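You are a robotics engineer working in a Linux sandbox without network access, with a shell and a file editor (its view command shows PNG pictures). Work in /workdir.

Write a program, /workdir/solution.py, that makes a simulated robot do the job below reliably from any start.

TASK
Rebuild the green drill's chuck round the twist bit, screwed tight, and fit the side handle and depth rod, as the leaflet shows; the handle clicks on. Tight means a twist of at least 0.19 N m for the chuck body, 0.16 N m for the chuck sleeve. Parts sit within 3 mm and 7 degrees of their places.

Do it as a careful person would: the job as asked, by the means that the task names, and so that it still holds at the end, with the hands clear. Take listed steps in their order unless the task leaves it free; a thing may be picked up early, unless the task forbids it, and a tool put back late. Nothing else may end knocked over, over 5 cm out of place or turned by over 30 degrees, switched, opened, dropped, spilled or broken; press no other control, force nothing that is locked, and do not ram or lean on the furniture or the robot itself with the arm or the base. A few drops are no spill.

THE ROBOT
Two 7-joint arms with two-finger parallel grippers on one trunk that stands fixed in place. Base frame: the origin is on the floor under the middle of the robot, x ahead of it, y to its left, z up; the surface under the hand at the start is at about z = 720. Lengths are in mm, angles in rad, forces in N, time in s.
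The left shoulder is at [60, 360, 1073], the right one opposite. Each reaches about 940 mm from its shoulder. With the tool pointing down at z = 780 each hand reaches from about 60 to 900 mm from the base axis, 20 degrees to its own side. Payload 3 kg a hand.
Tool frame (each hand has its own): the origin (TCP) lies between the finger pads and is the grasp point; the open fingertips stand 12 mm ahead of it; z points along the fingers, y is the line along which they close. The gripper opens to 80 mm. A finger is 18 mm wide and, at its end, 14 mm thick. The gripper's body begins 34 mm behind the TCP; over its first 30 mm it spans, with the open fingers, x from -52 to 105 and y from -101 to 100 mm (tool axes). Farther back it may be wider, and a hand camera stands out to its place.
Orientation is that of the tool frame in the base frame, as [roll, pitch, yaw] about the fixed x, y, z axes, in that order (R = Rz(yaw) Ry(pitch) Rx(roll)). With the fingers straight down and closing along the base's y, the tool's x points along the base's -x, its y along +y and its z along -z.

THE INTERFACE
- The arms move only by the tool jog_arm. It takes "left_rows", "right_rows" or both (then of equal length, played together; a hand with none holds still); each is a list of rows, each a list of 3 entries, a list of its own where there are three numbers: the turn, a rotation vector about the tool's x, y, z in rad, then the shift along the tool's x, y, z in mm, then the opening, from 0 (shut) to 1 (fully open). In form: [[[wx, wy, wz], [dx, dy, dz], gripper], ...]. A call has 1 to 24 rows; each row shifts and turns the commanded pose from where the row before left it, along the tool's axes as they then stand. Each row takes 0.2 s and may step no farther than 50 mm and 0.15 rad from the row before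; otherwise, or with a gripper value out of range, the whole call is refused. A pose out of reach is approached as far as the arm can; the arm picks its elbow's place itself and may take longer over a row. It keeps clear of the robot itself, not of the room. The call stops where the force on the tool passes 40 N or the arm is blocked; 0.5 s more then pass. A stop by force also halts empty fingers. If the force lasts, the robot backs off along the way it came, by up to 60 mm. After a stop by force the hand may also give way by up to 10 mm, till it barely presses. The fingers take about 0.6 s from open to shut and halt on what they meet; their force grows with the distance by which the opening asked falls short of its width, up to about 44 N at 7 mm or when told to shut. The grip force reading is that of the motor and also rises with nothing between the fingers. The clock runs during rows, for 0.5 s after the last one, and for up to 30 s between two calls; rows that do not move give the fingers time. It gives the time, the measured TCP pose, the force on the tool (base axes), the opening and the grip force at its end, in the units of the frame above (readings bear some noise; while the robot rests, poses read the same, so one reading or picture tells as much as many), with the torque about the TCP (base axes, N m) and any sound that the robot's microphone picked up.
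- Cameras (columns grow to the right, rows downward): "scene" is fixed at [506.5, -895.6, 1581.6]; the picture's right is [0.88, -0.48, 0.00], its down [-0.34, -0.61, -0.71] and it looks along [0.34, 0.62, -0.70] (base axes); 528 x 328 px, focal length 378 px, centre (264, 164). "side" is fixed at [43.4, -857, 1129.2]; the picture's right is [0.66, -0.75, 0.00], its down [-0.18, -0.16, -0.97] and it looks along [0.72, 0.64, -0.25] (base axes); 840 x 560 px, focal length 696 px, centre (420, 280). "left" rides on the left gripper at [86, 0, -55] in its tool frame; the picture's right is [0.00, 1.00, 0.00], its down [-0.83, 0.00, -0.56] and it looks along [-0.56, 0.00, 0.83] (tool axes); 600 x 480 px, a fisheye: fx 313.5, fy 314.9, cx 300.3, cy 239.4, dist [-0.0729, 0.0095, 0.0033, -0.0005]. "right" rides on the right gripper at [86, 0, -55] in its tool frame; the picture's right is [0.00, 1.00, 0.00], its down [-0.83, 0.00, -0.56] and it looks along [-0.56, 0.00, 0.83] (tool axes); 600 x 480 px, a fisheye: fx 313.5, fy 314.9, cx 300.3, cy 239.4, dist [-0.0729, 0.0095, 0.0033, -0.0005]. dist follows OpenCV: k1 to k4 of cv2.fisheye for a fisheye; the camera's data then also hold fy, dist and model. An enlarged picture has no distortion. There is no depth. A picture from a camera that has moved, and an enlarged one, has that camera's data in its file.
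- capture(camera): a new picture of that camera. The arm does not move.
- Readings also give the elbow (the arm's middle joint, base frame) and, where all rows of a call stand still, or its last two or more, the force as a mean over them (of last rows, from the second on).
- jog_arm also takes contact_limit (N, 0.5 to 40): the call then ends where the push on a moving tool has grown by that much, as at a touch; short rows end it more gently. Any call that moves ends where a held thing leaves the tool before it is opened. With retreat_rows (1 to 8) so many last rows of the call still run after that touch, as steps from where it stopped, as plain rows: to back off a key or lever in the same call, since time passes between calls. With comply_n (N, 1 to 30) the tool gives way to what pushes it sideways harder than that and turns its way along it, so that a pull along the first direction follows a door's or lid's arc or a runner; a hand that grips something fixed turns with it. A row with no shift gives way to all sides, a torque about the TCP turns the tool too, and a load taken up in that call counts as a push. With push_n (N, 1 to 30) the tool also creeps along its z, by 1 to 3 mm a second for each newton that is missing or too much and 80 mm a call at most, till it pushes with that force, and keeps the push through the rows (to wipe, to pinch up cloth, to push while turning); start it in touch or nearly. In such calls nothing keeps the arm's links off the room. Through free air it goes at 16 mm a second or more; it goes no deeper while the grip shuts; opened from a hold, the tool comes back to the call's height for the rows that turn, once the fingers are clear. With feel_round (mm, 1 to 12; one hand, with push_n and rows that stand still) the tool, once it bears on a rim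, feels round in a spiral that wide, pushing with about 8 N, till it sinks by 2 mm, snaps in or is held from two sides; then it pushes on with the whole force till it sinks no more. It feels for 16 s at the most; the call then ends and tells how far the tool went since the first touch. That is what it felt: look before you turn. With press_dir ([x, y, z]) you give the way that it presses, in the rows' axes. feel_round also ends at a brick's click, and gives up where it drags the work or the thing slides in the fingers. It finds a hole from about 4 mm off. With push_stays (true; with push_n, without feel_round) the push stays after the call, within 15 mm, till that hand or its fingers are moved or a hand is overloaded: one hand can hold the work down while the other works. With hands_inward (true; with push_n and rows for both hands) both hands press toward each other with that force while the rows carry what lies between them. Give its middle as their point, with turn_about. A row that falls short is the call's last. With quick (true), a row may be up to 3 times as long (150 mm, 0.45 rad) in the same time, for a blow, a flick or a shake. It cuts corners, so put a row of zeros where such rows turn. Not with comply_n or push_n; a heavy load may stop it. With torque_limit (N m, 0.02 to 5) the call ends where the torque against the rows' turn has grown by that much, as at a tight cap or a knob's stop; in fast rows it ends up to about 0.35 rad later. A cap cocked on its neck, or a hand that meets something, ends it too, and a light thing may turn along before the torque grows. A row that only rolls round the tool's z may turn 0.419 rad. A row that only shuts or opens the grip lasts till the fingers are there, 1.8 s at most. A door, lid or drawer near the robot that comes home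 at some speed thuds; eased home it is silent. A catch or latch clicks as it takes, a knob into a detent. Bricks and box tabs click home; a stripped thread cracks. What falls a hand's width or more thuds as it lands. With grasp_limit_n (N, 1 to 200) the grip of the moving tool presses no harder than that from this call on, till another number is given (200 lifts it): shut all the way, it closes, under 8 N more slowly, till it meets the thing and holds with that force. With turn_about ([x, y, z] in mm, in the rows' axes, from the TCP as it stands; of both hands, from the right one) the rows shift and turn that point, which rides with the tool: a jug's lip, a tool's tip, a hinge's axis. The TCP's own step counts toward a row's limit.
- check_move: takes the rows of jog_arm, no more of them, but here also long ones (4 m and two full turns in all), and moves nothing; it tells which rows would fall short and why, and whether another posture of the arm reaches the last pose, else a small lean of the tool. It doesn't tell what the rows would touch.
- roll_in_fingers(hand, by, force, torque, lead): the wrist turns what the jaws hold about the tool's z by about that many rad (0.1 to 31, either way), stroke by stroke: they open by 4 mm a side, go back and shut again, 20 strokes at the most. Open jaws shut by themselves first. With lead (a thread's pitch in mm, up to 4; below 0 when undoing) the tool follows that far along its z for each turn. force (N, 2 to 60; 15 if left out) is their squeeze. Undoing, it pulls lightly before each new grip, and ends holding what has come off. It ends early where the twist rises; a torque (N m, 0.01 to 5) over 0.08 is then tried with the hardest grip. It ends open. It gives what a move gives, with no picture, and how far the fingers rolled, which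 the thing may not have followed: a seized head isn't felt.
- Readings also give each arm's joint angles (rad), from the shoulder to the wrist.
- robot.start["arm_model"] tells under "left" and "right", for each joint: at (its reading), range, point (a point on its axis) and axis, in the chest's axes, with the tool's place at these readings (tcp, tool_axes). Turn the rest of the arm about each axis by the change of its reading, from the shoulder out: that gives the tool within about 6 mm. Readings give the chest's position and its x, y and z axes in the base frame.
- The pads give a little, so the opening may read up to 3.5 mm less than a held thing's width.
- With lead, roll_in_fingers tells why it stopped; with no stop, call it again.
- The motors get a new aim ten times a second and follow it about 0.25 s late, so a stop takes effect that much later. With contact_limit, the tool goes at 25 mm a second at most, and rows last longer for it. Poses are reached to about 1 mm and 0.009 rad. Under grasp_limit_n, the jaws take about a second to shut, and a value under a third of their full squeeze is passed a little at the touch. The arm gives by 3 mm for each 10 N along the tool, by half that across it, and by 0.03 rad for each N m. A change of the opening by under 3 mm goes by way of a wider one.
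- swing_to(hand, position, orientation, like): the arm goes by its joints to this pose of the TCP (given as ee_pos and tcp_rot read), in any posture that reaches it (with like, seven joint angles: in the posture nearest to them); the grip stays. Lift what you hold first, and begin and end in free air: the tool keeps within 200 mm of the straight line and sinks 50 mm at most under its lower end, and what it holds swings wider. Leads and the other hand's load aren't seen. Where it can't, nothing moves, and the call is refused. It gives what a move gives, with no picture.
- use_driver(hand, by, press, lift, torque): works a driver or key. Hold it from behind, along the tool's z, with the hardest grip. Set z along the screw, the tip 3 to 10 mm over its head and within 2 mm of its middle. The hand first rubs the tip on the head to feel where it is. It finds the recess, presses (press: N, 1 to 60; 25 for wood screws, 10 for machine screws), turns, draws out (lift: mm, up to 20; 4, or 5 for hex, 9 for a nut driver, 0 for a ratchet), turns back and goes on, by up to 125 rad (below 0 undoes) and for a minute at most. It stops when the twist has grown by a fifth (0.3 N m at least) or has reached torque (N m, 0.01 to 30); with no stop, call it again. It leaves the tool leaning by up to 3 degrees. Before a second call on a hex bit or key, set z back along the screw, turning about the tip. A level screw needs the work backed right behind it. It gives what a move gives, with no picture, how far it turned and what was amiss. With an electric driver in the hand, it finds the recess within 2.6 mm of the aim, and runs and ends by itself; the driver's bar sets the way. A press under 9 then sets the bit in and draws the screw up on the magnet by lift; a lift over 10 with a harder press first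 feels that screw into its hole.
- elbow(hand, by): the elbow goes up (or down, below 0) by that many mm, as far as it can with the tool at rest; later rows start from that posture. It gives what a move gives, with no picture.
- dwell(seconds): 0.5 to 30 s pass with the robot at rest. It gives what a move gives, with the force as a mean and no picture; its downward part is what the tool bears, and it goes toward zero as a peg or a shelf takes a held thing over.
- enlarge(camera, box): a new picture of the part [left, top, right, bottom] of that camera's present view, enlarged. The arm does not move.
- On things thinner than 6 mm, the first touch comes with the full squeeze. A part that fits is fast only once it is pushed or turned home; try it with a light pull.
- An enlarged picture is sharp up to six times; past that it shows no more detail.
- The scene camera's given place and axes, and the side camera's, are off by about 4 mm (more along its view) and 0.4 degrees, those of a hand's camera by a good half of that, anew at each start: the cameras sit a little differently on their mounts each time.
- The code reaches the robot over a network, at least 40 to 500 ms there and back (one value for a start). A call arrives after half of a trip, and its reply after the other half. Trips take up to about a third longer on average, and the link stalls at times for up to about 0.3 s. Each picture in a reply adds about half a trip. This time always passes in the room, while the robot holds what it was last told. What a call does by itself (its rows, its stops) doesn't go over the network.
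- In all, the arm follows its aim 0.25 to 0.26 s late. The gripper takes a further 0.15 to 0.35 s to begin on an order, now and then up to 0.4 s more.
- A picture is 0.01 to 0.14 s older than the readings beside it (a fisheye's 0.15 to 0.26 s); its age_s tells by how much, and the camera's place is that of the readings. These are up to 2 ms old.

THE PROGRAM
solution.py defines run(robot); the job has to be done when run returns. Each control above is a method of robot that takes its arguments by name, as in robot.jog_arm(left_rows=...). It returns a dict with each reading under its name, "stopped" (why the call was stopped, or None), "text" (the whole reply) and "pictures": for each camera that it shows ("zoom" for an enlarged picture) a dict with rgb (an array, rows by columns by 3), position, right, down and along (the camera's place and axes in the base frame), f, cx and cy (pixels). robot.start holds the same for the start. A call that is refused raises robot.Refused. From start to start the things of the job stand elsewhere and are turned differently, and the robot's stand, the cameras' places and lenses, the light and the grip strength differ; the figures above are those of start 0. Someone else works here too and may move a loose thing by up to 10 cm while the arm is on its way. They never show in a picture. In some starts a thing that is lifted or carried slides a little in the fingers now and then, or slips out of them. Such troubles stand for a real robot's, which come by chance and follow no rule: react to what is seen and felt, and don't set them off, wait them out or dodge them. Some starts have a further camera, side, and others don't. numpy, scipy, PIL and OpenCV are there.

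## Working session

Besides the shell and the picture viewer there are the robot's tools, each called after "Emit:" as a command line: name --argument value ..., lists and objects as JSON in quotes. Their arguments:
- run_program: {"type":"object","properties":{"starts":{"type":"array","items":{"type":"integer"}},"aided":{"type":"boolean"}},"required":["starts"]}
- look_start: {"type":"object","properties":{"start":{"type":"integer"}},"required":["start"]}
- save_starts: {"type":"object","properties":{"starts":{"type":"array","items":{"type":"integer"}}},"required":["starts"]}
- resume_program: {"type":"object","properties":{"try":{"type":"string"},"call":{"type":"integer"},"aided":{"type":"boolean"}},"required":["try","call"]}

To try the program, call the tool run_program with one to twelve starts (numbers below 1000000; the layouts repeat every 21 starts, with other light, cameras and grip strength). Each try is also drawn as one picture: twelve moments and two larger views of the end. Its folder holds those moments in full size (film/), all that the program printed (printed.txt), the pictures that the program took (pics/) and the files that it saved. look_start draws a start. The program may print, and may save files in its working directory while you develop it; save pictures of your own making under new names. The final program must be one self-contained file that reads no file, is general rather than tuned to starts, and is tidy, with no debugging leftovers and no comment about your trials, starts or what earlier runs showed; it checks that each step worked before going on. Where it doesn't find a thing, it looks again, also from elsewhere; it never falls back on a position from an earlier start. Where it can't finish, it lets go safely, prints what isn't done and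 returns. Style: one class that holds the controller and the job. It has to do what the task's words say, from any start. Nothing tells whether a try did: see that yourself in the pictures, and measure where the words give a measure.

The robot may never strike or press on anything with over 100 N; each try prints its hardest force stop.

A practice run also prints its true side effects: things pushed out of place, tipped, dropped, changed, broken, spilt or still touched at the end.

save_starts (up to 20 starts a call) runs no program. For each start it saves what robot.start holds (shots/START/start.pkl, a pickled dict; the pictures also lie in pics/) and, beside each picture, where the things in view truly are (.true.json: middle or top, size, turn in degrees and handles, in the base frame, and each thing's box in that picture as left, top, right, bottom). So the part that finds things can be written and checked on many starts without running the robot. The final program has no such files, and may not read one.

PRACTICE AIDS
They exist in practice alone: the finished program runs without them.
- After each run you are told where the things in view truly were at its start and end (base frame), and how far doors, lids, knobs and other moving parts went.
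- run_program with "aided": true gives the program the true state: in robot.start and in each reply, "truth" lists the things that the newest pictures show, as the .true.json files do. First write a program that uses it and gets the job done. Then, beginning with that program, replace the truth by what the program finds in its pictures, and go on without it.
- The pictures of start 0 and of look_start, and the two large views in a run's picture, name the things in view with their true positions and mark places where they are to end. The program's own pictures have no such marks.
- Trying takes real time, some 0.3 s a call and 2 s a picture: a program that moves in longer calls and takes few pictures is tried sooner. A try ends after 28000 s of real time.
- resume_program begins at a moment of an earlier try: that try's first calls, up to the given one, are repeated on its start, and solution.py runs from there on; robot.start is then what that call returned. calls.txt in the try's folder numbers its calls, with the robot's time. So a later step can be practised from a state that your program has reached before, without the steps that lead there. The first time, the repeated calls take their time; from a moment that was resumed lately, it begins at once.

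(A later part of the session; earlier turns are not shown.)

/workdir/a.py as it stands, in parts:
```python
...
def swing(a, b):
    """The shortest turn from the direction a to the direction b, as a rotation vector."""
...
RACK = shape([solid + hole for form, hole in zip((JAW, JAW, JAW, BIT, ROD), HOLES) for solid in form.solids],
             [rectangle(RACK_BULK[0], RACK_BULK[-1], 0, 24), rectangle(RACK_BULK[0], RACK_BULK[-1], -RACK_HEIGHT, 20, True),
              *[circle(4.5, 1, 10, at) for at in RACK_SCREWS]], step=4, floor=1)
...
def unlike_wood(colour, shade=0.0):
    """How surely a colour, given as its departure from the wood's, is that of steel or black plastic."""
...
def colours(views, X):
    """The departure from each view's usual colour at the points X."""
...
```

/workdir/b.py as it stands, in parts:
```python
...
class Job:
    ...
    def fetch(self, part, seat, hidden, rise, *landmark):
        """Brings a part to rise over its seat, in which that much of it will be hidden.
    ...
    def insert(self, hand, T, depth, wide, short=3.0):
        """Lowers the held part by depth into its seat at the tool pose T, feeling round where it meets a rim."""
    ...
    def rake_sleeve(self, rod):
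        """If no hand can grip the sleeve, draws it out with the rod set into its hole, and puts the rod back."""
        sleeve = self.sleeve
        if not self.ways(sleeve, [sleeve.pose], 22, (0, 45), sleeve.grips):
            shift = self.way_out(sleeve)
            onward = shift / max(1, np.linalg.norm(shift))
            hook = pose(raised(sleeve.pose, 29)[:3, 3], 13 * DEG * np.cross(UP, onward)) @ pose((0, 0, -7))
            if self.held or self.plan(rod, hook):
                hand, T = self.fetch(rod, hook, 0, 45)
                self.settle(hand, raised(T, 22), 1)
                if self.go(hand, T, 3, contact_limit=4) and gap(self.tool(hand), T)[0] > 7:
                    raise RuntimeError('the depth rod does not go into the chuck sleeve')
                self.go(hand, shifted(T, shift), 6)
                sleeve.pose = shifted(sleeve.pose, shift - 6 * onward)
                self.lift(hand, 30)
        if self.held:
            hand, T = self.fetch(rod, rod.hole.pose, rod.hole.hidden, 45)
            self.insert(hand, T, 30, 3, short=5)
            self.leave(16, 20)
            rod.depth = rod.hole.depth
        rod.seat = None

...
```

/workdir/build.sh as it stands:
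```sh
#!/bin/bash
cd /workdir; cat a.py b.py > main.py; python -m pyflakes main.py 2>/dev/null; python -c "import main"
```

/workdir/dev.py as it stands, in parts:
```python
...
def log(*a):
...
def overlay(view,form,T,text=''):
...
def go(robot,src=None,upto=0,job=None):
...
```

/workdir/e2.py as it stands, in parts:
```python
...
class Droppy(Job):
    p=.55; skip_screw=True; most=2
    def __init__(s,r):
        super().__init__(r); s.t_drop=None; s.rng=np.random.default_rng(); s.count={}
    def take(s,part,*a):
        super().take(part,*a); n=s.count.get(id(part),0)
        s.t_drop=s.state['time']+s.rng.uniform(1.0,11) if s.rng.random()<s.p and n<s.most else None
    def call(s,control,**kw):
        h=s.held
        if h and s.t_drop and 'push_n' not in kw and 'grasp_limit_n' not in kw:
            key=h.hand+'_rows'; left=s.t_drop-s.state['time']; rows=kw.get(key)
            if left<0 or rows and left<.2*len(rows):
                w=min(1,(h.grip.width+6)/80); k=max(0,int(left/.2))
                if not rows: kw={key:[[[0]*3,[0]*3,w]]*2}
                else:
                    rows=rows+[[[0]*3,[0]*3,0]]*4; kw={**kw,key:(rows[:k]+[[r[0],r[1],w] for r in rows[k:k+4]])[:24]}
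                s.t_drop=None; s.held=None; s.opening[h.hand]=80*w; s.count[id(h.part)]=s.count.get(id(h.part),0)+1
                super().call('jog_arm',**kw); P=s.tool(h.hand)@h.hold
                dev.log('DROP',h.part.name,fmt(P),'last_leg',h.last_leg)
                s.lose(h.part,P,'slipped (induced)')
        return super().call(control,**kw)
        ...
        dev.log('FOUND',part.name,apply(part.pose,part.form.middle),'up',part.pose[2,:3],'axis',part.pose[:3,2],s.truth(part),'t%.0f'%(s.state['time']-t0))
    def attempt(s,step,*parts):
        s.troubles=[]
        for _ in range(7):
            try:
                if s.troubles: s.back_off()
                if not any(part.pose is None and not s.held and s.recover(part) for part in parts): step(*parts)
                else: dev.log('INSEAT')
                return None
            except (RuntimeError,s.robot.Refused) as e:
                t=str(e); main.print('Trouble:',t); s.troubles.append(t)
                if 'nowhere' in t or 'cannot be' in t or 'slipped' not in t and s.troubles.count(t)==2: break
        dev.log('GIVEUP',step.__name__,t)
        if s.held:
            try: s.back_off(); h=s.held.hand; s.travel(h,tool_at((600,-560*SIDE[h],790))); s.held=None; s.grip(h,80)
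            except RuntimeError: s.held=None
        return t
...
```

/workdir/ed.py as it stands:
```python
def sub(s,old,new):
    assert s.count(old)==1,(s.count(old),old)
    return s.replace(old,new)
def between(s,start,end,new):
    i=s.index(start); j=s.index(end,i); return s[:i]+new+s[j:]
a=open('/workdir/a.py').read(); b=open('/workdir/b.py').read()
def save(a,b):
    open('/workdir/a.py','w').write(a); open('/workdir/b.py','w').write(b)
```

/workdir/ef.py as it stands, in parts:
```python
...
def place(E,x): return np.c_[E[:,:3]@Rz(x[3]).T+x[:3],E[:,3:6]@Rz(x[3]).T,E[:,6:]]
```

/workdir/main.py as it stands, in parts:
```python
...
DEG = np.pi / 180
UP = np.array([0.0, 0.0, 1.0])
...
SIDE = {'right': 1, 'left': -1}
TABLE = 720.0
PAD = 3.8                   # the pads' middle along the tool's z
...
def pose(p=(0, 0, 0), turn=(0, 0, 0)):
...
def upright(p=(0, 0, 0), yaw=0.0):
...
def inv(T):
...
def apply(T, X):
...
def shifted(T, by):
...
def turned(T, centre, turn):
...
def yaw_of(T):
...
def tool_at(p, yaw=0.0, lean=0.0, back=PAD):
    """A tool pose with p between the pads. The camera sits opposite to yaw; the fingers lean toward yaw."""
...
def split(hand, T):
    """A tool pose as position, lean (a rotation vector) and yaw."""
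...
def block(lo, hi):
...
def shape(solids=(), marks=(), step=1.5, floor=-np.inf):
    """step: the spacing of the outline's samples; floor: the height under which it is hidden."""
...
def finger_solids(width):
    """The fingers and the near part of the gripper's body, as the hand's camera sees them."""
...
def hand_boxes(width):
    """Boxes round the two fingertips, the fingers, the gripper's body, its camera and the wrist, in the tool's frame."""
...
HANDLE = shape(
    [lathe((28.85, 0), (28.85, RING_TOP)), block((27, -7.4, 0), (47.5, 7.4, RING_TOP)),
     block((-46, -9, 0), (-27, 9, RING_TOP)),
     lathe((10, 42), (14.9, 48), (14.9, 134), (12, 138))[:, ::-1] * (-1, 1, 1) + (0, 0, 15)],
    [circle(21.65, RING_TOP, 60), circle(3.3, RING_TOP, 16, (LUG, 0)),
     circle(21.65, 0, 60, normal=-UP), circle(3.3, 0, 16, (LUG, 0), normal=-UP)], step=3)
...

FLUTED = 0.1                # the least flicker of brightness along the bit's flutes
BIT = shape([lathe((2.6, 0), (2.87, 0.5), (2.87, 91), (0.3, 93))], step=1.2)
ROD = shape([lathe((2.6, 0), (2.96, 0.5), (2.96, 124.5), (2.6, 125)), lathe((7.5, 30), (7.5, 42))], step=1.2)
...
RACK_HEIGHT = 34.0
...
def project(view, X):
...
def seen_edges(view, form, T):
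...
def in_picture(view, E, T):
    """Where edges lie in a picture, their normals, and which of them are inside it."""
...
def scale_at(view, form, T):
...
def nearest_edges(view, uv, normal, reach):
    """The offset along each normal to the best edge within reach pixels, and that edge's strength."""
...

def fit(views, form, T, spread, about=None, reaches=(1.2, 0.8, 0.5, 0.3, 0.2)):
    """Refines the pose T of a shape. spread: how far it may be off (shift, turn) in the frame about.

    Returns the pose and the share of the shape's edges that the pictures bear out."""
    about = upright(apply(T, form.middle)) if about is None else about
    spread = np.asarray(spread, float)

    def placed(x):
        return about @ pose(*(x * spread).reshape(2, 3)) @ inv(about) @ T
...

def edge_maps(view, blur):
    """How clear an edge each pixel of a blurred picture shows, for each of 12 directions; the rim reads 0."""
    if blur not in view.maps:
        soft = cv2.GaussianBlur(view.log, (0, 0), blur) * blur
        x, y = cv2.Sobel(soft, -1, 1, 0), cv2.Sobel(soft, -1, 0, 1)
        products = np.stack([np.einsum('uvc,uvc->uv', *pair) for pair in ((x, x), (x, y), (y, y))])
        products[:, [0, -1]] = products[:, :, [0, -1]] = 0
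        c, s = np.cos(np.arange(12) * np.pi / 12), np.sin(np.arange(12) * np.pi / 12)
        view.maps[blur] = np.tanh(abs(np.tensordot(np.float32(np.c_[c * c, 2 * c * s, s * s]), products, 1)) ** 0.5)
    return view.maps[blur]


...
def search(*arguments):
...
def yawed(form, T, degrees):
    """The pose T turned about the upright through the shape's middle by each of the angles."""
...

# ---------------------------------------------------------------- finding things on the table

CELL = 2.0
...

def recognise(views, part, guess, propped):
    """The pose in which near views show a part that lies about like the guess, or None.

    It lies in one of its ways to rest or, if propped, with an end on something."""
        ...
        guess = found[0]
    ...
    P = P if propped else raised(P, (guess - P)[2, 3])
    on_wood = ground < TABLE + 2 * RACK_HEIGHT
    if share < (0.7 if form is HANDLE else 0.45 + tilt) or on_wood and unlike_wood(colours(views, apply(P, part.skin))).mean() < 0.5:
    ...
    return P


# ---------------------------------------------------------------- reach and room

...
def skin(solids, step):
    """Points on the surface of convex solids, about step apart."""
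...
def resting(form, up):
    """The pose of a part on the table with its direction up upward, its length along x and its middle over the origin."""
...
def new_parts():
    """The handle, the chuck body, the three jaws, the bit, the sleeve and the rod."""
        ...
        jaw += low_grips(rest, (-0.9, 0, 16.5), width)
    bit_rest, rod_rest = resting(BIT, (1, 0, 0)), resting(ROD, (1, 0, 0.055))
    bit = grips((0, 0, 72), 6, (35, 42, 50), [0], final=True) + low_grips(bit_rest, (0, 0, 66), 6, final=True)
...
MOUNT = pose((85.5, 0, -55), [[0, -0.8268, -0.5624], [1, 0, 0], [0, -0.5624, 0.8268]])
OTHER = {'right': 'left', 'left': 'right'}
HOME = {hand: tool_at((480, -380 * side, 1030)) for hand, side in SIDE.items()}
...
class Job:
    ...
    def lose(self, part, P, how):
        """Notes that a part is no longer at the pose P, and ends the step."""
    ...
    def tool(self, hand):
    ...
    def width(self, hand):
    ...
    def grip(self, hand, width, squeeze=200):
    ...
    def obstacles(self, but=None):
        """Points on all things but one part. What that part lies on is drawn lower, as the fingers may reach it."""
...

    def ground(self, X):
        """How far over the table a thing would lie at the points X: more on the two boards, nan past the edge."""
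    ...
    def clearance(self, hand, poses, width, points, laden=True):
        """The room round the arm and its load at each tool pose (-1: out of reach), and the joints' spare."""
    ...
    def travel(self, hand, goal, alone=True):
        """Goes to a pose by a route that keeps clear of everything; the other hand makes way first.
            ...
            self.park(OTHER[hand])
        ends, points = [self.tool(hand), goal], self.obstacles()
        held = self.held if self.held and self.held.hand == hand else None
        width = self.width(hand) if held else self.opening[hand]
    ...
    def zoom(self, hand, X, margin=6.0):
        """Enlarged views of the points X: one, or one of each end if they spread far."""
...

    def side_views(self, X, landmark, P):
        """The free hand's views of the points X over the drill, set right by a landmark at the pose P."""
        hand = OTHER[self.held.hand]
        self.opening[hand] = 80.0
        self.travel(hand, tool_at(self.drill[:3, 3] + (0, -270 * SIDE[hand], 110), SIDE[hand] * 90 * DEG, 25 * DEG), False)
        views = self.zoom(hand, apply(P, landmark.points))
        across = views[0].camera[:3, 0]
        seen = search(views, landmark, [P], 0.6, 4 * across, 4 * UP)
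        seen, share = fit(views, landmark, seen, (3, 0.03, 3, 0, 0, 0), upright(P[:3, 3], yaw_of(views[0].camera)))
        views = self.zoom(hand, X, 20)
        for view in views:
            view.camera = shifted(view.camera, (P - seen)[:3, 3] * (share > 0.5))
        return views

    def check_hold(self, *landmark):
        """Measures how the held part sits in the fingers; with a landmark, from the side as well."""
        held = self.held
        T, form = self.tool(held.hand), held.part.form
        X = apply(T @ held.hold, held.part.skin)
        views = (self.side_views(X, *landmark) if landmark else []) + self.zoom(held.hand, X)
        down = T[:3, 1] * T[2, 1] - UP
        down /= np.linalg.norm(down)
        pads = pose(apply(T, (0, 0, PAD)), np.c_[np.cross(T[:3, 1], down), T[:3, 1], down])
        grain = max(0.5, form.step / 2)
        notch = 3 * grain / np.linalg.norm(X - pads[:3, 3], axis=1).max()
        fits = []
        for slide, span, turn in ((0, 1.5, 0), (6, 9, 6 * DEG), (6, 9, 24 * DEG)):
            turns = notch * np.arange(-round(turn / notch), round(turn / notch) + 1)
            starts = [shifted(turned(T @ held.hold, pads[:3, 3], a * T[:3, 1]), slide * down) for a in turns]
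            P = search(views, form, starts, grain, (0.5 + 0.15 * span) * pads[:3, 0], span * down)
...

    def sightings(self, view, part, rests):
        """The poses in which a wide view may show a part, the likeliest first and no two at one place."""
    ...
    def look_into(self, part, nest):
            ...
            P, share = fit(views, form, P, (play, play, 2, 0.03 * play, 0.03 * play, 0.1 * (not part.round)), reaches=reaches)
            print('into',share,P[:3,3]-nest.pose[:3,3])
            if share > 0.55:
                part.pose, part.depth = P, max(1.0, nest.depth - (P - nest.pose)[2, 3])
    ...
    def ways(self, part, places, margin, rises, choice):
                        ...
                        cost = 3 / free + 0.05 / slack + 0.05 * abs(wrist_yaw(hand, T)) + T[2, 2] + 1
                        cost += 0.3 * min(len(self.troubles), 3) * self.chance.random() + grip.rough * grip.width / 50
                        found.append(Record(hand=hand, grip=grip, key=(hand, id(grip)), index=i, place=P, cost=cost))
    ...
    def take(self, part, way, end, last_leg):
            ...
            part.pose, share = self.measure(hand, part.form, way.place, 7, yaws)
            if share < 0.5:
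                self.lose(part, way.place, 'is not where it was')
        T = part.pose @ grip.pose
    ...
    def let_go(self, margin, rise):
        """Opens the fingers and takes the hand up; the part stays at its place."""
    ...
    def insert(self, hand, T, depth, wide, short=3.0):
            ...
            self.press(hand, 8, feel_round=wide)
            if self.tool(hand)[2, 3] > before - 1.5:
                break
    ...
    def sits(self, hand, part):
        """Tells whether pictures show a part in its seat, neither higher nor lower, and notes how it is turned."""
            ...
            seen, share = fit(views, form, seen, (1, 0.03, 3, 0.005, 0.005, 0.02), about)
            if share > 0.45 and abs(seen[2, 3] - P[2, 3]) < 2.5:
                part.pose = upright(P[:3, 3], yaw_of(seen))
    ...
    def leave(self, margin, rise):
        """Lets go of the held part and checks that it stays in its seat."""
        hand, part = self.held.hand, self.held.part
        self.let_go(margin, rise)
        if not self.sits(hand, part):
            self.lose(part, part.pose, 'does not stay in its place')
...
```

```bash
cd /workdir && cat > ed1.py <<'E'
from ed import *
a=sub(a,"resting(ROD, (1, 0, 0.055))","resting(ROD, (1, 0, -0.055))")
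a=between(a,"def fit(views","def edge_maps",'''def fit(views, form, T, spread, about=None, reaches=(1.2, 0.8, 0.5, 0.3, 0.2), slack=0.0):
    """Refines the pose T of a shape. spread: how far it may be off (shift, turn) in the frame about;
    slack: by how much each view may show it thicker or thinner than it is.

    Returns the pose and the share of the shape's edges that the pictures bear out."""
    about = upright(apply(T, form.middle)) if about is None else about
    spread = np.asarray(spread, float)

    def placed(x):
        return about @ pose(*(x * spread).reshape(2, 3)) @ inv(about) @ T

    x, share, unit = np.zeros(6), 0.0, np.eye(6 + len(views))
    for reach in reaches:
        found = []
        for view, own in zip(views, unit[6:, 6:]):
            E = seen_edges(view, form, placed(x))
            uv, normal, inside = in_picture(view, E, placed(x))
            if inside.sum() >= 8:
                E, uv, normal, scale = E[inside], uv[inside], normal[inside], scale_at(view, form, T)
                moved = [project(view, apply(placed(x + 1e-3 * e), E[:, :3])) - uv for e in np.eye(6)]
                slopes = np.c_[1e3 * (moved * normal).sum(2).T, np.tile(slack * scale * own, (len(E), 1))]
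                far = max(3.0, reach * scale)
                found.append((slopes, *nearest_edges(view, uv, normal, far), np.full(len(E), far)))
        if not found:
            return T, 0.0
        J, miss, weight, size = map(np.concatenate, zip(*found))
        step = np.zeros(len(unit))
        for _ in range(12):
            w = 0.3 * weight / (1 + (4 * (miss - J @ step) / size) ** 2) ** 1.5
            step = np.linalg.solve(J.T @ (J * w[:, None]) + unit, J.T @ (w * miss) - x @ unit[:6])
        x = x + step[:6]
        share = np.mean(np.minimum(2 * weight, 1) * (abs(miss - J @ step) < 0.6 * size))
    return placed(x), share


''')
a=sub(a,'''# ---------------------------------------------------------------- finding things on the table
''','''def refit_hold(views, part, T, hold):
    """The hold of a part in the tool at T as the views show it; it may have slid and swung between the pads."""
    down = T[:3, 1] * T[2, 1] - UP
    down /= np.linalg.norm(down)
    pads = pose(apply(T, (0, 0, PAD)), np.c_[np.cross(T[:3, 1], down), T[:3, 1], down])
    grain, thin = max(0.5, part.form.step / 2), part.long and part.round
    notch = 3 * grain / np.linalg.norm(apply(hold, part.skin), axis=1).max()
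    fits = []
    for span, turn in ((1.5, 0), (12, 6 * DEG), (12, 24 * DEG))[thin:]:
        turns = notch * np.arange(-round(turn / notch), round(turn / notch) + 1)
        starts = [shifted(turned(T @ hold, pads[:3, 3], a * T[:3, 1]), (span > 2) * 3 * down) for a in turns]
        P = search(views, part.form, starts, grain, (0.5 + 0.1 * span) * pads[:3, 0], span * down)
        P, share = fit(views, part.form, P, (0.5, 0.4, 3, 0.03, 0.04, 0.03), pads, slack=0.2 * thin)
        fits.append((share - 0.05 * len(fits), inv(T) @ P))
        if share > 0.75:
            break
    share, seen = max(fits, key=lambda entry: entry[0])
    return seen if share > 0.45 else hold


# ---------------------------------------------------------------- finding things on the table
''')
b=between(b,"    def side_views","    def sightings",'''    def side_views(self, X, landmark, P):
        """The free hand's views of the held points X, along the line on which the fingers close.

        They are set right by a landmark at the pose P."""
        hand, T = OTHER[self.held.hand], self.tool(self.held.hand)
        aims = list(product(SIDE[hand] * np.arange(-30, 166, 15) * DEG, (150, 210)))
        poses = [tool_at(apply(upright(X.mean(0), yaw), (-back, 0, 90)), yaw, 25 * DEG) for yaw, back in aims]
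        rooms, spare = self.clearance(hand, poses, 80, np.vstack([self.obstacles(), self.arm_points(self.held.hand)]))
        merit = [abs(upright(yaw=yaw)[:3, 0] @ T[:3, 1]) - back / 600 + 0.1 * self.whim() for yaw, back in aims]
        self.opening[hand] = 80.0
        self.travel(hand, poses[np.argmax(merit + 5 * ((rooms > 20) & (spare > 0.05)))], alone=False)
        views = self.zoom(hand, apply(P, landmark.points))
        seen = search(views, landmark, [P], 0.6, 4 * views[0].camera[:3, 0], 4 * UP)
        seen, share = fit(views, landmark, seen, (3, 0.03, 3, 0, 0, 0), upright(P[:3, 3], yaw_of(views[0].camera)))
        views = self.zoom(hand, X, 20)
        for view in views:
            view.camera = shifted(view.camera, (P - seen)[:3, 3] * (share > 0.5))
            view.hiders += [apply(T, s) for s in finger_solids(self.width(self.held.hand))]
        return views

    def check_hold(self, *landmark):
        """Measures how the held part sits in the fingers; with a landmark, from the side as well."""
        held = self.held
        T = self.tool(held.hand)
        X = apply(T @ held.hold, held.part.skin)
        views = (self.side_views(X, *landmark) if landmark else []) + self.zoom(held.hand, X, 9)
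        held.hold = refit_hold(views, held.part, T, held.hold)

''')
b=sub(b,'''    def ground(self, X):''','''    def arm_points(self, hand):
        """Points on a hand, on its load and round its forearm."""
        T = self.tool(hand)
        forearm = np.linspace(apply(T, (0, 0, -207)), self.state[hand + '_elbow'], 20)
        load = [apply(T @ self.held.hold, self.held.part.skin)] if self.held and self.held.hand == hand else []
        return np.vstack([apply(T, HAND_SKIN), *load, *[forearm + by for by in 55 * np.vstack([np.eye(3), -np.eye(3)])]])

    def whim(self):
        """A random cost that grows with the troubles of this step, so that a fresh try goes another way."""
        return min(len(self.troubles), 3) * self.chance.random()

    def ground(self, X):''')
b=sub(b,"cost += 0.3 * min(len(self.troubles), 3) * self.chance.random() + grip.rough","cost += 0.3 * self.whim() + grip.rough")
b=sub(b,"ends, points = [self.tool(hand), goal], self.obstacles()\n","ends, points = [self.tool(hand), goal], np.vstack([self.obstacles(), self.arm_points(OTHER[hand])])\n")
b=sub(b,"OTHER = {","HAND_SKIN = skin([block(*box) for box in hand_boxes(10)], 14)\nOTHER = {")
b=sub(b,"if self.tool(hand)[2, 3] > before - 1.5:","if self.tool(hand)[2, 3] > before - 3.5:")
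save(a,b)
E
python ed1.py && ./build.sh && cat > h1.py <<'E'
# offline hold test
from dev import *
import main,glob,sys
parts={p.name:p for p in new_parts()}
def cases(run,names):
    V=views(run); ns=[n for n in sorted(V) if 'check_hold' in V[n]['stack'] and V[n]['part'] in names]; G=[]
    for n in ns:
        if G and n-G[-1][-1]<=2: G[-1].append(n)
        else: G.append([n])
    return V,G
if __name__=='__main__':
  fit0=main.fit; sh=[]
  def fit1(*a,**k):
      r=fit0(*a,**k); sh.append(round(r[1],2)); return r
  main.fit=fit1
  for run in sys.argv[2:]:
    run=run.split('/')[-1]; V,G=cases(run,[n for n in parts if any(k in n for k in sys.argv[1].split(','))])
    for g in G:
        d=V[g[-1]]; part=parts[d['part']]; side=[n for n in g if 'side_views' in V[n]['stack']][1:]; own=[n for n in g if 'side_views' not in V[n]['stack']]
        vs=[view(run,n,V)[0] for n in side+own]; T=d['T']
        for v in vs[:len(side)]: v.hiders=v.hiders+[apply(T,s) for s in finger_solids(d['width'])]
        c0=apply(T@d['hold'],part.form.middle); t=min([t for t in d['truth'] if part.name.split()[1] in t['name']],key=lambda t:np.linalg.norm(c0-t['centre']))
        sh.clear(); t0=time.process_time(); H=refit_hold(vs,part,T,d['hold']); P=T@H; c=apply(P,part.form.middle)
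        print(run[2:],g[-1],part.name[6:],'lean%.0f'%np.degrees(np.arccos(-T[2,2])),'prior',(c0-t['centre']).round(1),'new',(c-t['centre']).round(1),'tilt%.1f'%np.degrees(np.arccos(min(1,P[2,2]))),'true',t['tilt'],*sh,'%.1fs'%(time.process_time()-t0))
        for i,v in enumerate(vs): cv2.imwrite(f'tmp/h_{run}_{g[-1]}_{i}.jpg',overlay(v,part.form,P))
E
python h1.py bit,rod runs/023* runs/019_start{2,13} runs/021_start4
```

```text
3_start1 323 bit lean60 prior [-0.2  0.1 -0.4] new [ 0.1 -1.7 -0.3] tilt1.0 true 0 0.73 0.77 1.8s
3_start1 340 bit lean63 prior [-0.3  0.1 -7.3] new [-0.2 -1.1 -9.8] tilt2.2 true 3 0.75 0.75 1.3s
3_start1 483 rod lean35 prior [ 0.8  0.7 -0.6] new [-0.2  0.2  1.1] tilt0.2 true 0 0.81 0.8s
3_start10 296 bit lean35 prior [ 0.2  0.1 -0.8] new [ 0.5  0.1 -0.4] tilt0.6 true 0 0.82 0.7s
3_start10 445 rod lean52 prior [-0.2 -0.1 -0.4] new [-0.1 -0.1  0.4] tilt0.2 true 0 0.75 0.75 2.1s
3_start13 238 bit lean35 prior [ 1.5  0.1 -0.6] new [ 0.   0.1 -1.7] tilt0.4 true 0 0.78 0.7s
3_start13 375 rod lean35 prior [ 1.1  0.5 -0.4] new [-0.3  0.1  0.7] tilt1.1 true 1 0.81 0.9s
3_start16 248 bit lean35 prior [ 0.5  0.  -0.2] new [ 0.7 -0.  -0.2] tilt0.7 true 0 0.89 0.7s
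3_start16 398 rod lean52 prior [ 0.4  0.4 -0.8] new [0.7 0.4 0.1] tilt0.3 true 0 0.83 0.8s
3_start20 345 bit lean90 prior [ 0.1 -0.2  1.2] new [ 0.1  0.5 -0.4] tilt1.1 true 0 0.71 0.71 0.9s
3_start20 487 rod lean35 prior [ 0.8  0.3 -0.6] new [ 1.2  0.3 -0.8] tilt1.2 true 0 0.79 0.9s
3_start20 504 rod lean34 prior [ 0.7  0.6 -2.5] new [0.1 0.4 0.1] tilt1.2 true 1 0.77 0.9s
3_start4 37 rod lean38 prior [ 0.6  0.7 -0.6] new [ 3.1  2.2 -3.6] tilt3.8 true 0 0.96 0.5s
3_start4 48 rod lean49 prior [ 0.7  2.1 -1. ] new [0.3 0.6 0. ] tilt13.0 true 12 0.96 0.5s
3_start4 321 bit lean38 prior [ 0.6 -0.4  0.7] new [-0.1 -0.2 -0.2] tilt0.6 true 0 0.64 0.64 1.2s
3_start4 560 rod lean87 prior [-1.9 -2.7  0.3] new [-1.7 -2.1  0.1] tilt1.2 true 6 0.83 0.8s
9_start2 383 bit lean60 prior [-0.4 -0.  -0.3] new [-2.1  3.5 -1.2] tilt4.8 true 1 0.85 0.6s
9_start2 403 bit lean61 prior [-0.4  0.3 -6.3] new [-0.2  0.3 -0.4] tilt5.0 true 1 0.78 0.6s
9_start2 472 rod lean38 prior [ 0.6 -0.7 -0.8] new [ 1.2 -1.4 -0.5] tilt0.3 true 0 0.77 0.8s
9_start13 236 bit lean35 prior [ 0.8 -0.3  0.4] new [-1.2 -0.1 -0.6] tilt0.5 true 1 0.83 0.8s
9_start13 312 rod lean38 prior [ 0.5  0.1 -0.2] new [-0.7 -0.2  1. ] tilt0.2 true 0 0.8 0.8s
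```

```bash
cd /workdir && cat > h2.py <<'E'
from dev import *
import re
def stat(vs,P):
    c=colours(vs,apply(P,np.outer(np.arange(56,88,.5),UP))).mean(2)
    return c.std(1).mean().round(2), np.median(abs(c[:,4:]-c[:,:-4])).round(3)
for run in [r.split('/')[-1] for r in sorted(glob.glob('runs/023*')+glob.glob('runs/019*')+glob.glob('runs/016*'))]:
    for l in open(f'runs/{run}/log.txt'):
        if l.startswith('  fit') and ' sits BIT' in l:
            n=int(l.split()[1]); p=[float(x) for x in re.search(r'\[(.*?)\]',l).group(1).split()]; V=views(run)
            vs=[view(run,k,V)[0] for k in (n-1,n) if k in V]; P=upright(p); x=vs[0].camera[:3,0]
            print(run,n,len(vs),l.split('share=')[1][:4],stat(vs[-1:],P),'beside',[stat(vs[-1:],shifted(P,d*x)) for d in (-6,6)])
print()
parts={p.name.split()[1].upper():p for p in new_parts()}
for run in [r.split('/')[-1] for r in sorted(glob.glob('runs/023*'))]:
    V=views(run)
    for l in open(f'runs/{run}/log.txt'):
        if l.startswith('  fit') and '<genexpr>' in l and ('ROD' in l or 'BIT' in l):
            n=int(l.split()[1]); ks=[k for k in range(n-7,n+1) if k in V and 'near_views' in V[k]['stack']]
            if ks[-1]!=n: continue
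            part=parts[l.split()[3]]; p=[float(x) for x in re.search(r'\[(.*?)\]',l).group(1).split()]
            err=np.array([float(x) for x in re.search(r'err\[(.*?)\]',l).group(1).split()]); t=min([t for t in V[n]['truth'] if part.name.split()[1] in t['name']],key=lambda t:0)
            d=t['centre']+err-p; P=pose(p,swing(UP,d/np.linalg.norm(d))); vs=[view(run,k,V)[0] for k in ks]
            A=np.outer(np.linspace(2,part.form.size-2,60),UP)
            print(run,n,part.name,l.split('share=')[1][:4],err,'skin %.2f'%unlike_wood(colours(vs,apply(P,part.skin))).mean(),'core %.2f'%unlike_wood(colours(vs,apply(P,part.skin*(.5,.5,1)))).mean())
E
python h2.py
```

```text
016_start8 280 1 0.76 (np.float32(0.18), np.float32(0.077)) beside [(np.float32(0.72), np.float32(0.06)), (np.float32(0.03), np.float32(0.019))]
019_start13 248 1 0.77 (np.float32(0.22), np.float32(0.112)) beside [(np.float32(0.32), np.float32(0.025)), (np.float32(0.05), np.float32(0.011))]
019_start7 363 1 0.72 (np.float32(0.19), np.float32(0.077)) beside [(np.float32(0.25), np.float32(0.023)), (np.float32(0.04), np.float32(0.017))]
023_start1 354 1 0.63 (np.float32(0.3), np.float32(0.037)) beside [(np.float32(0.35), np.float32(0.057)), (np.float32(0.09), np.float32(0.031))]
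023_start10 309 1 0.72 (np.float32(0.14), np.float32(0.08)) beside [(np.float32(0.27), np.float32(0.044)), (np.float32(0.08), np.float32(0.018))]
023_start13 247 1 0.69 (np.float32(0.21), np.float32(0.115)) beside [(np.float32(0.25), np.float32(0.025)), (np.float32(0.02), np.float32(0.016))]
023_start16 258 1 0.72 (np.float32(0.17), np.float32(0.094)) beside [(np.float32(0.26), np.float32(0.025)), (np.float32(0.23), np.float32(0.019))]
023_start20 358 1 0.59 (np.float32(0.29), np.float32(0.121)) beside [(np.float32(0.35), np.float32(0.068)), (np.float32(0.05), np.float32(0.027))]
023_start4 335 1 0.67 (np.float32(0.21), np.float32(0.138)) beside [(np.float32(0.05), np.float32(0.015)), (np.float32(0.04), np.float32(0.025))]

023_start1 307 twist bit 0.76 [ 0.1  3.6 -0.1] skin 0.60 core 0.78
023_start20 297 twist bit 0.60 [-0.4  3.1  0.2] skin 0.79 core 0.94
023_start20 324 twist bit 0.59 [-0.1 -0.3 -0.2] skin 0.80 core 0.96
023_start4 299 twist bit 0.55 [ 4.4  2.8 -0.1] skin 0.80 core 0.88
023_start4 457 depth rod 0.63 [ 0.4 -0.2  3.3] skin 0.54 core 0.60
023_start4 484 depth rod 0.56 [-1.2  1.6  3.3] skin 0.39 core 0.47
023_start4 484 depth rod 0.85 [ 0.  -0.5  0.4] skin 0.42 core 0.52
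023_start4 484 depth rod 0.47 [0.5 4.6 1.4] skin 0.36 core 0.37
023_start4 484 depth rod 0.40 [-15.7   1.3   2.7] skin 0.39 core 0.42
023_start4 484 depth rod 0.54 [-7.   2.2  2.6] skin 0.44 core 0.52
023_start4 491 depth rod 0.43 [27.5 -3.7  3.3] skin 0.48 core 0.53
023_start4 491 depth rod 0.40 [40.5 -3.1  3.9] skin 0.42 core 0.37
023_start4 491 depth rod 0.40 [29.1 -3.3  3.4] skin 0.43 core 0.43
023_start4 491 depth rod 0.32 [41.6 -3.2  3.8] skin 0.43 core 0.44
023_start4 491 depth rod 0.35 [29.5 -6.3  2.2] skin 0.36 core 0.38
023_start4 503 depth rod 0.64 [0.2 1.2 3.4] skin 0.53 core 0.64
023_start4 521 depth rod 0.55 [-1.4  1.6  3.2] skin 0.38 core 0.46
023_start4 521 depth rod 0.85 [-0.2 -0.5  0.4] skin 0.41 core 0.51
023_start4 521 depth rod 0.71 [-0.6  1.   2.5] skin 0.41 core 0.49
023_start4 521 depth rod 0.55 [-7.7  1.5  1.5] skin 0.43 core 0.48
023_start4 521 depth rod 0.44 [-14.5   1.    3. ] skin 0.37 core 0.39
023_start4 528 depth rod 0.45 [43.5 -6.4  3.1] skin 0.44 core 0.45
023_start4 528 depth rod 0.43 [41.2 -4.6  1.2] skin 0.44 core 0.40
023_start4 528 depth rod 0.41 [30.1 -3.4  3.2] skin 0.43 core 0.43
023_start4 528 depth rod 0.30 [41.  -2.8  5.7] skin 0.42 core 0.41
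023_start4 528 depth rod 0.36 [28.5 -5.9  2.2] skin 0.36 core 0.39
023_start4 541 depth rod 0.65 [-0.   1.5  3.3] skin 0.52 core 0.64
```

```bash
cd /workdir && cat > ed2.py <<'E'
from ed import *
a=sub(a,"FLUTED = 0.1 ","FLUTED = 0.05")
a=sub(a,'''def recognise(views''','''def flicker(views, P, z):
    """How much the brightness changes along the bit at the pose P, from the height z on."""
    shade = colours(views, apply(P, np.outer(np.arange(z, z + 28, 0.5), UP))).mean(2)
    return np.median(abs(shade[:, 4:] - shade[:, :-4]))


def recognise(views''')
a=between(a,"    on_wood = ground <","# ---------------------------------------------------------------- reach",'''    if share < (0.7 if form is HANDLE else 0.45 + tilt):
        return None
    if form is ROD:
        return P if (colours(views, apply(P, np.outer((33, 36, 39), UP))) @ (1, -1, 0)).mean() > 0.3 else None
    if ground < TABLE + 2 * RACK_HEIGHT and unlike_wood(colours(views, apply(P, part.skin))).mean() < 0.5:
        return None
    if form is BIT:
        foot, tip = flicker(views, P, 4), flicker(views, P, 60)
        return None if max(foot, tip) < FLUTED else P @ pose((0, 0, BIT.size), (np.pi, 0, 0)) if foot > tip else P
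    return P


''')
b=sub(b,"            print('into',share,P[:3,3]-nest.pose[:3,3])\n","")
b=sub(b,"if share > 0.45 and abs(seen[2, 3] - P[2, 3]) < 2.5:","if share > 0.45 and abs(seen[2, 3] - P[2, 3]) < 2.5 and (part is not self.bit or flicker(views[-1:], seen, 60) > FLUTED):")
b=sub(b,'''        hand, part = self.held.hand, self.held.part
        self.let_go(margin, rise)
        if not self.sits(hand, part):''','''        hand, part, self.heard = self.held.hand, self.held.part, ''
        self.let_go(margin, rise)
        if not self.sits(hand, part) or 'thud' in self.heard:''')
b=sub(b,'''            if share < 0.5:
                self.lose(part, way.place''','''            if share < 0.45:
                self.lose(part, way.place''')
save(a,b)
E
python ed2.py && ./build.sh && cat > h3.py <<'E'
from dev import *
import main,i5,re
f0=main.flicker
def f1(*a):
    r=f0(*a); print('   flicker %.3f'%r,end=''); return r
main.flicker=f1
for i,c in enumerate(i5.C):
    if c['form']=='BIT':
        c,vs,j,part=i5.get(i); t=c['t']; place=c['aim'].copy(); place[2]=0
        L=[l for l in open(f"runs/{c['run']}/log.txt") if l.startswith(f"  fit {c['ns'][-1]} inspect")]; l=max(L,key=lambda l:float(l.split('share=')[1][:4]))
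        yaw=float(l.split('yaw')[1].split()[0])+94; true=t and np.linalg.norm(place[:2]-t['centre'][:2])<35
        if true: place[:2]=np.array(t['centre'][:2])+(5,-7); yaw=t['yaw']+95
        P=recognise(vs,part,yawed(part.form,shifted(part.rests[0],place),[yaw])[0],False); print(i,c['run'],true,P is not None)
parts={p.name.split()[1].upper():p for p in new_parts()}
for run,n in [('023_start1',307),('023_start20',297),('023_start20',324),('023_start4',299),('023_start4',457),('023_start4',484),('023_start4',491),('023_start4',503),('023_start4',521)]:
    V=views(run); ks=[k for k in range(n-7,n+1) if k in V and 'near_views' in V[k]['stack']]; vs=[view(run,k,V)[0] for k in ks]
    part=parts['BIT' if n<400 else 'ROD']; t=[t for t in V[n]['truth'] if part.name.split()[1] in t['name']][0]
    for off in (0,180):
        G=yawed(part.form,shifted(part.rests[0],(t['centre'][0]+4,t['centre'][1]-6,0)),[t['yaw']+94+off])[0]
        P=recognise(vs,part,G,False)
        print(run,n,part.name,P is not None and ((apply(P,part.form.middle)-t['centre']).round(1),P[:3,2],(colours(vs, apply(P, np.outer((33, 36, 39), UP))) @ (1, -1, 0)).mean().round(2),round(fit(vs,part.form,P,[.01]*3+[0]*3)[1],2)))
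E
python h3.py
```

```text
16 019_start0 False False
17 019_start0 False False
18 019_start0 False False
19 019_start0 False False
20 019_start0 False False
21 019_start0 False False
22 019_start0 False False
23 019_start0 False False
24 019_start0 False False
   flicker 0.181   flicker 0.01844 019_start1 True True
45 019_start1 False False
46 019_start1 False False
47 019_start1 False False
48 019_start1 False False
49 019_start1 False False
50 019_start1 False False
51 019_start1 False False
67 019_start2 False False
   flicker 0.148   flicker 0.02268 019_start2 True True
   flicker 0.159   flicker 0.01369 019_start2 True True
   flicker 0.127   flicker 0.014023_start1 307 twist bit (array([ 0.1,  3.6, -0.1]), array([ 0.28, -0.96, -0.  ]), np.float64(-0.1), np.float32(0.75))
   flicker 0.127   flicker 0.014023_start1 307 twist bit (array([ 0.1,  3.6, -0.1]), array([ 0.28, -0.96, -0.  ]), np.float64(-0.1), np.float32(0.75))
   flicker 0.009   flicker 0.236023_start20 297 twist bit (array([ 0.4,  1.6, -0.1]), array([ 0.47, -0.88,  0.  ]), np.float64(-0.1), np.float32(0.56))
   flicker 0.009   flicker 0.236023_start20 297 twist bit (array([ 0.4,  1.6, -0.1]), array([ 0.47, -0.88,  0.  ]), np.float64(-0.1), np.float32(0.56))
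   flicker 0.185   flicker 0.020023_start20 324 twist bit (array([-2. ,  0.2, -0.1]), array([ 0.88, -0.47, -0.  ]), np.float64(-0.12), np.float32(0.52))
   flicker 0.185   flicker 0.020023_start20 324 twist bit (array([-2. ,  0.2, -0.1]), array([ 0.88, -0.47, -0.  ]), np.float64(-0.12), np.float32(0.52))
   flicker 0.212   flicker 0.025023_start4 299 twist bit (array([ 1.2,  1.4, -0.1]), array([-0.96, -0.26, -0.  ]), np.float64(-0.09), np.float32(0.71))
   flicker 0.212   flicker 0.025023_start4 299 twist bit (array([ 1.2,  1.4, -0.1]), array([-0.96, -0.26, -0.  ]), np.float64(-0.09), np.float32(0.71))
023_start4 457 depth rod (array([ 0.4, -0.2,  0.4]), array([ 0.53, -0.85, -0.05]), np.float64(0.61), np.float32(0.66))
023_start4 457 depth rod (array([ 0.4, -0.2,  0.4]), array([ 0.53, -0.85, -0.05]), np.float64(0.61), np.float32(0.66))
023_start4 484 depth rod (array([ 0. , -0.5,  0.4]), array([ 0.98, -0.21, -0.05]), np.float64(0.75), np.float32(0.85))
023_start4 484 depth rod (array([ 0. , -0.5,  0.4]), array([ 0.98, -0.21, -0.05]), np.float64(0.75), np.float32(0.85))
023_start4 491 depth rod (array([0.6, 1.1, 0.4]), array([ 0.98, -0.21, -0.05]), np.float64(0.56), np.float32(0.65))
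023_start4 491 depth rod (array([0.6, 1.1, 0.4]), array([ 0.98, -0.21, -0.05]), np.float64(0.56), np.float32(0.65))
023_start4 503 depth rod (array([0.3, 1.3, 0.4]), array([ 0.98, -0.21, -0.05]), np.float64(0.5), np.float32(0.58))
023_start4 503 depth rod (array([0.3, 1.3, 0.4]), array([ 0.98, -0.21, -0.05]), np.float64(0.5), np.float32(0.58))
023_start4 521 depth rod (array([-0.2, -0.5,  0.4]), array([ 0.98, -0.21, -0.05]), np.float64(0.73), np.float32(0.86))
023_start4 521 depth rod (array([-0.2, -0.5,  0.4]), array([ 0.98, -0.21, -0.05]), np.float64(0.73), np.float32(0.86))
```

```bash
cd /workdir && cat > ed3.py <<'E'
from ed import *
a=sub(a,"(0.5, 0.4, 3, 0.03, 0.04, 0.03), pads, slack","(0.5, 0.4, 3, 0.03, 0.02 if thin else 0.04, 0.03), pads, slack")
b=sub(b,"self.fetch(rod, rod.hole.pose, rod.hole.hidden, 45)","self.fetch(rod, rod.hole.pose, rod.hole.hidden, 45, RACK, self.rack)")
save(a,b)
s=open('e2.py').read()
s=s[:s.index("    def attempt(")]
s=sub(s,"p=.55; skip_screw=True; most=2","p={'twist bit':1,'depth rod':1}; other=.25; most=1")
s=sub(s,"s.rng.random()<s.p and","s.rng.random()<s.p.get(part.name,s.other) and")
s=sub(s,"'slipped (induced)'","'slipped (induced)'")
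open('e2.py','w').write(s)
E
python ed3.py && ./build.sh && cat > solution.py <<'E'
import sys; sys.path.insert(0,'/workdir')
import dev, e2
def run(robot):
    dev.go(robot,job=e2.Droppy)
E
timeout 300 env ONLY=bit python p1.py 1 2>&1 | tail -3; sed -n 1,60p p1.py | cut -c1-200
```

```text
1 6s rows56 bit l0(-60>-3 c0.4,0.4 r8)
# offline planner test on all layouts
import pickle,json,glob,time,sys
from dev import *
LEAF={0:(932,-462,-88),1:(974,-264,-97),2:(968,-440,-93),3:(888,-409,-90),4:(962,-430,-104),5:(968,-458,-79),6:(967,-513,-99),7:(961,-274,-96),8:(1005,-288,-92),9:(901,-393,-105),10:(864,-381,-100),11
def setup(n):
    st=pickle.load(open(f'shots/{n%20}/start.pkl','rb')); j=Job(Record(start=st))
    tr={t['name']:t for t in json.load(open(f'shots/{n%20}/pics/000_scene.true.json'))['things']}
    if n==20: tr={'side handle':dict(centre=(822,76),yaw=13),'chuck body':dict(centre=(700,-173)),'chuck sleeve':dict(centre=(591,-185))}
    off=100 if n in(1,7,8,9,15,17,20) else 50 if n in (4,13,19) else 0
    drill=j.drill=upright((780,-130+off,940),-90*DEG); rack=j.rack=upright((800,130+off,754),-90*DEG); leaflet=upright((*LEAF[n][:2],720),LEAF[n][2]*DEG)
    j.bulk = [apply(drill, s) for s in DRILL_BULK] + [apply(rack, BURR), apply(leaflet, LEAFLET_BULK)]
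    boards = [apply(drill, PLATE) - 3 * UP, apply(rack, RACK_BULK) - 3 * UP]
    j.fixtures = np.vstack([skin(j.bulk[:-1] + boards, 6), skin(j.bulk[-1:], 12) - 12 * leaflet[:3, 1]])
    for part, hole in zip([*j.jaws, j.bit, j.rod], HOLES): part.pose, part.depth = rack @ pose(hole), -hole[2]
    t=tr['side handle']; j.handle.pose=upright((*t['centre'][:2],720),t['yaw']*DEG)@pose((45.3,0,0))
    j.body.pose=upright((*tr['chuck body']['centre'][:2],720)); j.sleeve.pose=upright((*tr['chuck sleeve']['centre'][:2],720))
    def play(hand,poses,**o):
        T=poses[-1]; j.state[hand+'_ee_pos']=T[:3,3]; j.state[hand+'_tcp_rot']=Rot.from_matrix(T[:3,:3]).as_euler('xyz'); j.rows+=len(poses)
        r=j.clearance(hand,poses,j.width(hand),j.obstacles())[0]; j.minroom=min(j.minroom,r.min())
        if r.min()<2: print('   low',hand,len(poses),r.argmin(),r.min(),split(hand,poses[r.argmin()]))
    j.play=play; j.rows=0; j.minroom=99
    for h in SIDE: play(h,[HOME[h]])
    j.check_hold=lambda *a: None
    return j
def sim(j,part,goal,rise,hands=None):
    txt=''
    for _ in range(6):
        r=j.plan(part,goal)
        if r is None:
            t0=time.time(); sh=j.way_out(part); t1=time.time(); h,T=j.fingertip_on(part,sh); free,sp=j.clearance(h,[shifted(T,k*sh) for k in (0,.15,.3,.6,1)],80,j.obstacles(part))
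            txt+=f" DRAG {h} {sh.round()} {np.round(split(h,T)/([1]*3+[DEG]*4))} free{free} spare{sp} {t1-t0:.0f}s {time.time()-t1:.0f}s"
            if free[0]<1 or not sh.any(): raise RuntimeError(txt)
            j.opening[h]=j.state[h+'_width']=80; j.travel(h,raised(T,25)); j.play(h,[raised(shifted(T,sh),25)]); part.pose=shifted(part.pose,sh); continue
        w,e,last=r; h=w.hand
        a=split(h,w.place@w.grip.pose); b=split(h,e.place@w.grip.pose)
        j.minroom=99; j.opening[h]=min(80,w.grip.width+22); j.state[h+'_width']=j.opening[h]
        j.travel(h,raised(w.place@w.grip.pose,j.rises(part)[0])); d=part.depth; part.pose=None; part.depth=0
        j.held=Record(hand=h,part=part,grip=w.grip,hold=inv(w.grip.pose),place=e.place,last_leg=last); j.state[h+'_width']=w.grip.width
        j.play(h,[raised(w.place@w.grip.pose,d+14 if d else 45)]); j.hover(rise if last else 45,*([1] if part is j.bit or part is j.rod else []))
        j.held=None; part.pose=e.place; j.opening[h]=j.state[h+'_width']=min(80,w.grip.width+16); j.play(h,[j.within_reach(h,raised(e.place@w.grip.pose,25))])
        txt+=f" {h[0]}{([g is w.grip for g in part.grips]+[True]).index(True)}({a[6]/DEG:.0f}>{b[6]/DEG:.0f} c{w.cost:.1f},{e.cost:.1f} r{j.minroom:.0f})"
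        if last: return txt
if __name__=='__main__':
  for n in map(int,sys.argv[1:]):
    j=setup(n); D=j.drill; B=upright(D[:3,3]+3.85*UP,n*17*DEG); t0=time.time(); out=[]
    goals=[(D@pose((0,0,-22)),52,None),(raised(B,5.5),23,j.stroke(185,-88)),*[(B@upright(yaw=k*120*DEG)@pose((SLOT,0,18)),42,None) for k in range(3)],(raised(B,18),46,None),(raised(B,16),104,j.stroke(
    for part,(g,r,hs) in zip(j.parts,goals):
        try:
            if not os.environ.get('ONLY') or os.environ['ONLY'] in part.name: out.append(part.name.split()[1]+sim(j,part,g,r,hs))
        except RuntimeError as e: out.append('FAIL '+str(e)); j.held=None; [j.play(h,[HOME[h]]) for h in SIDE]
        part.pose=B if part is j.body else g
    print(n,f'{time.time()-t0:.0f}s rows{j.rows}',' | '.join(out),flush=True)
```

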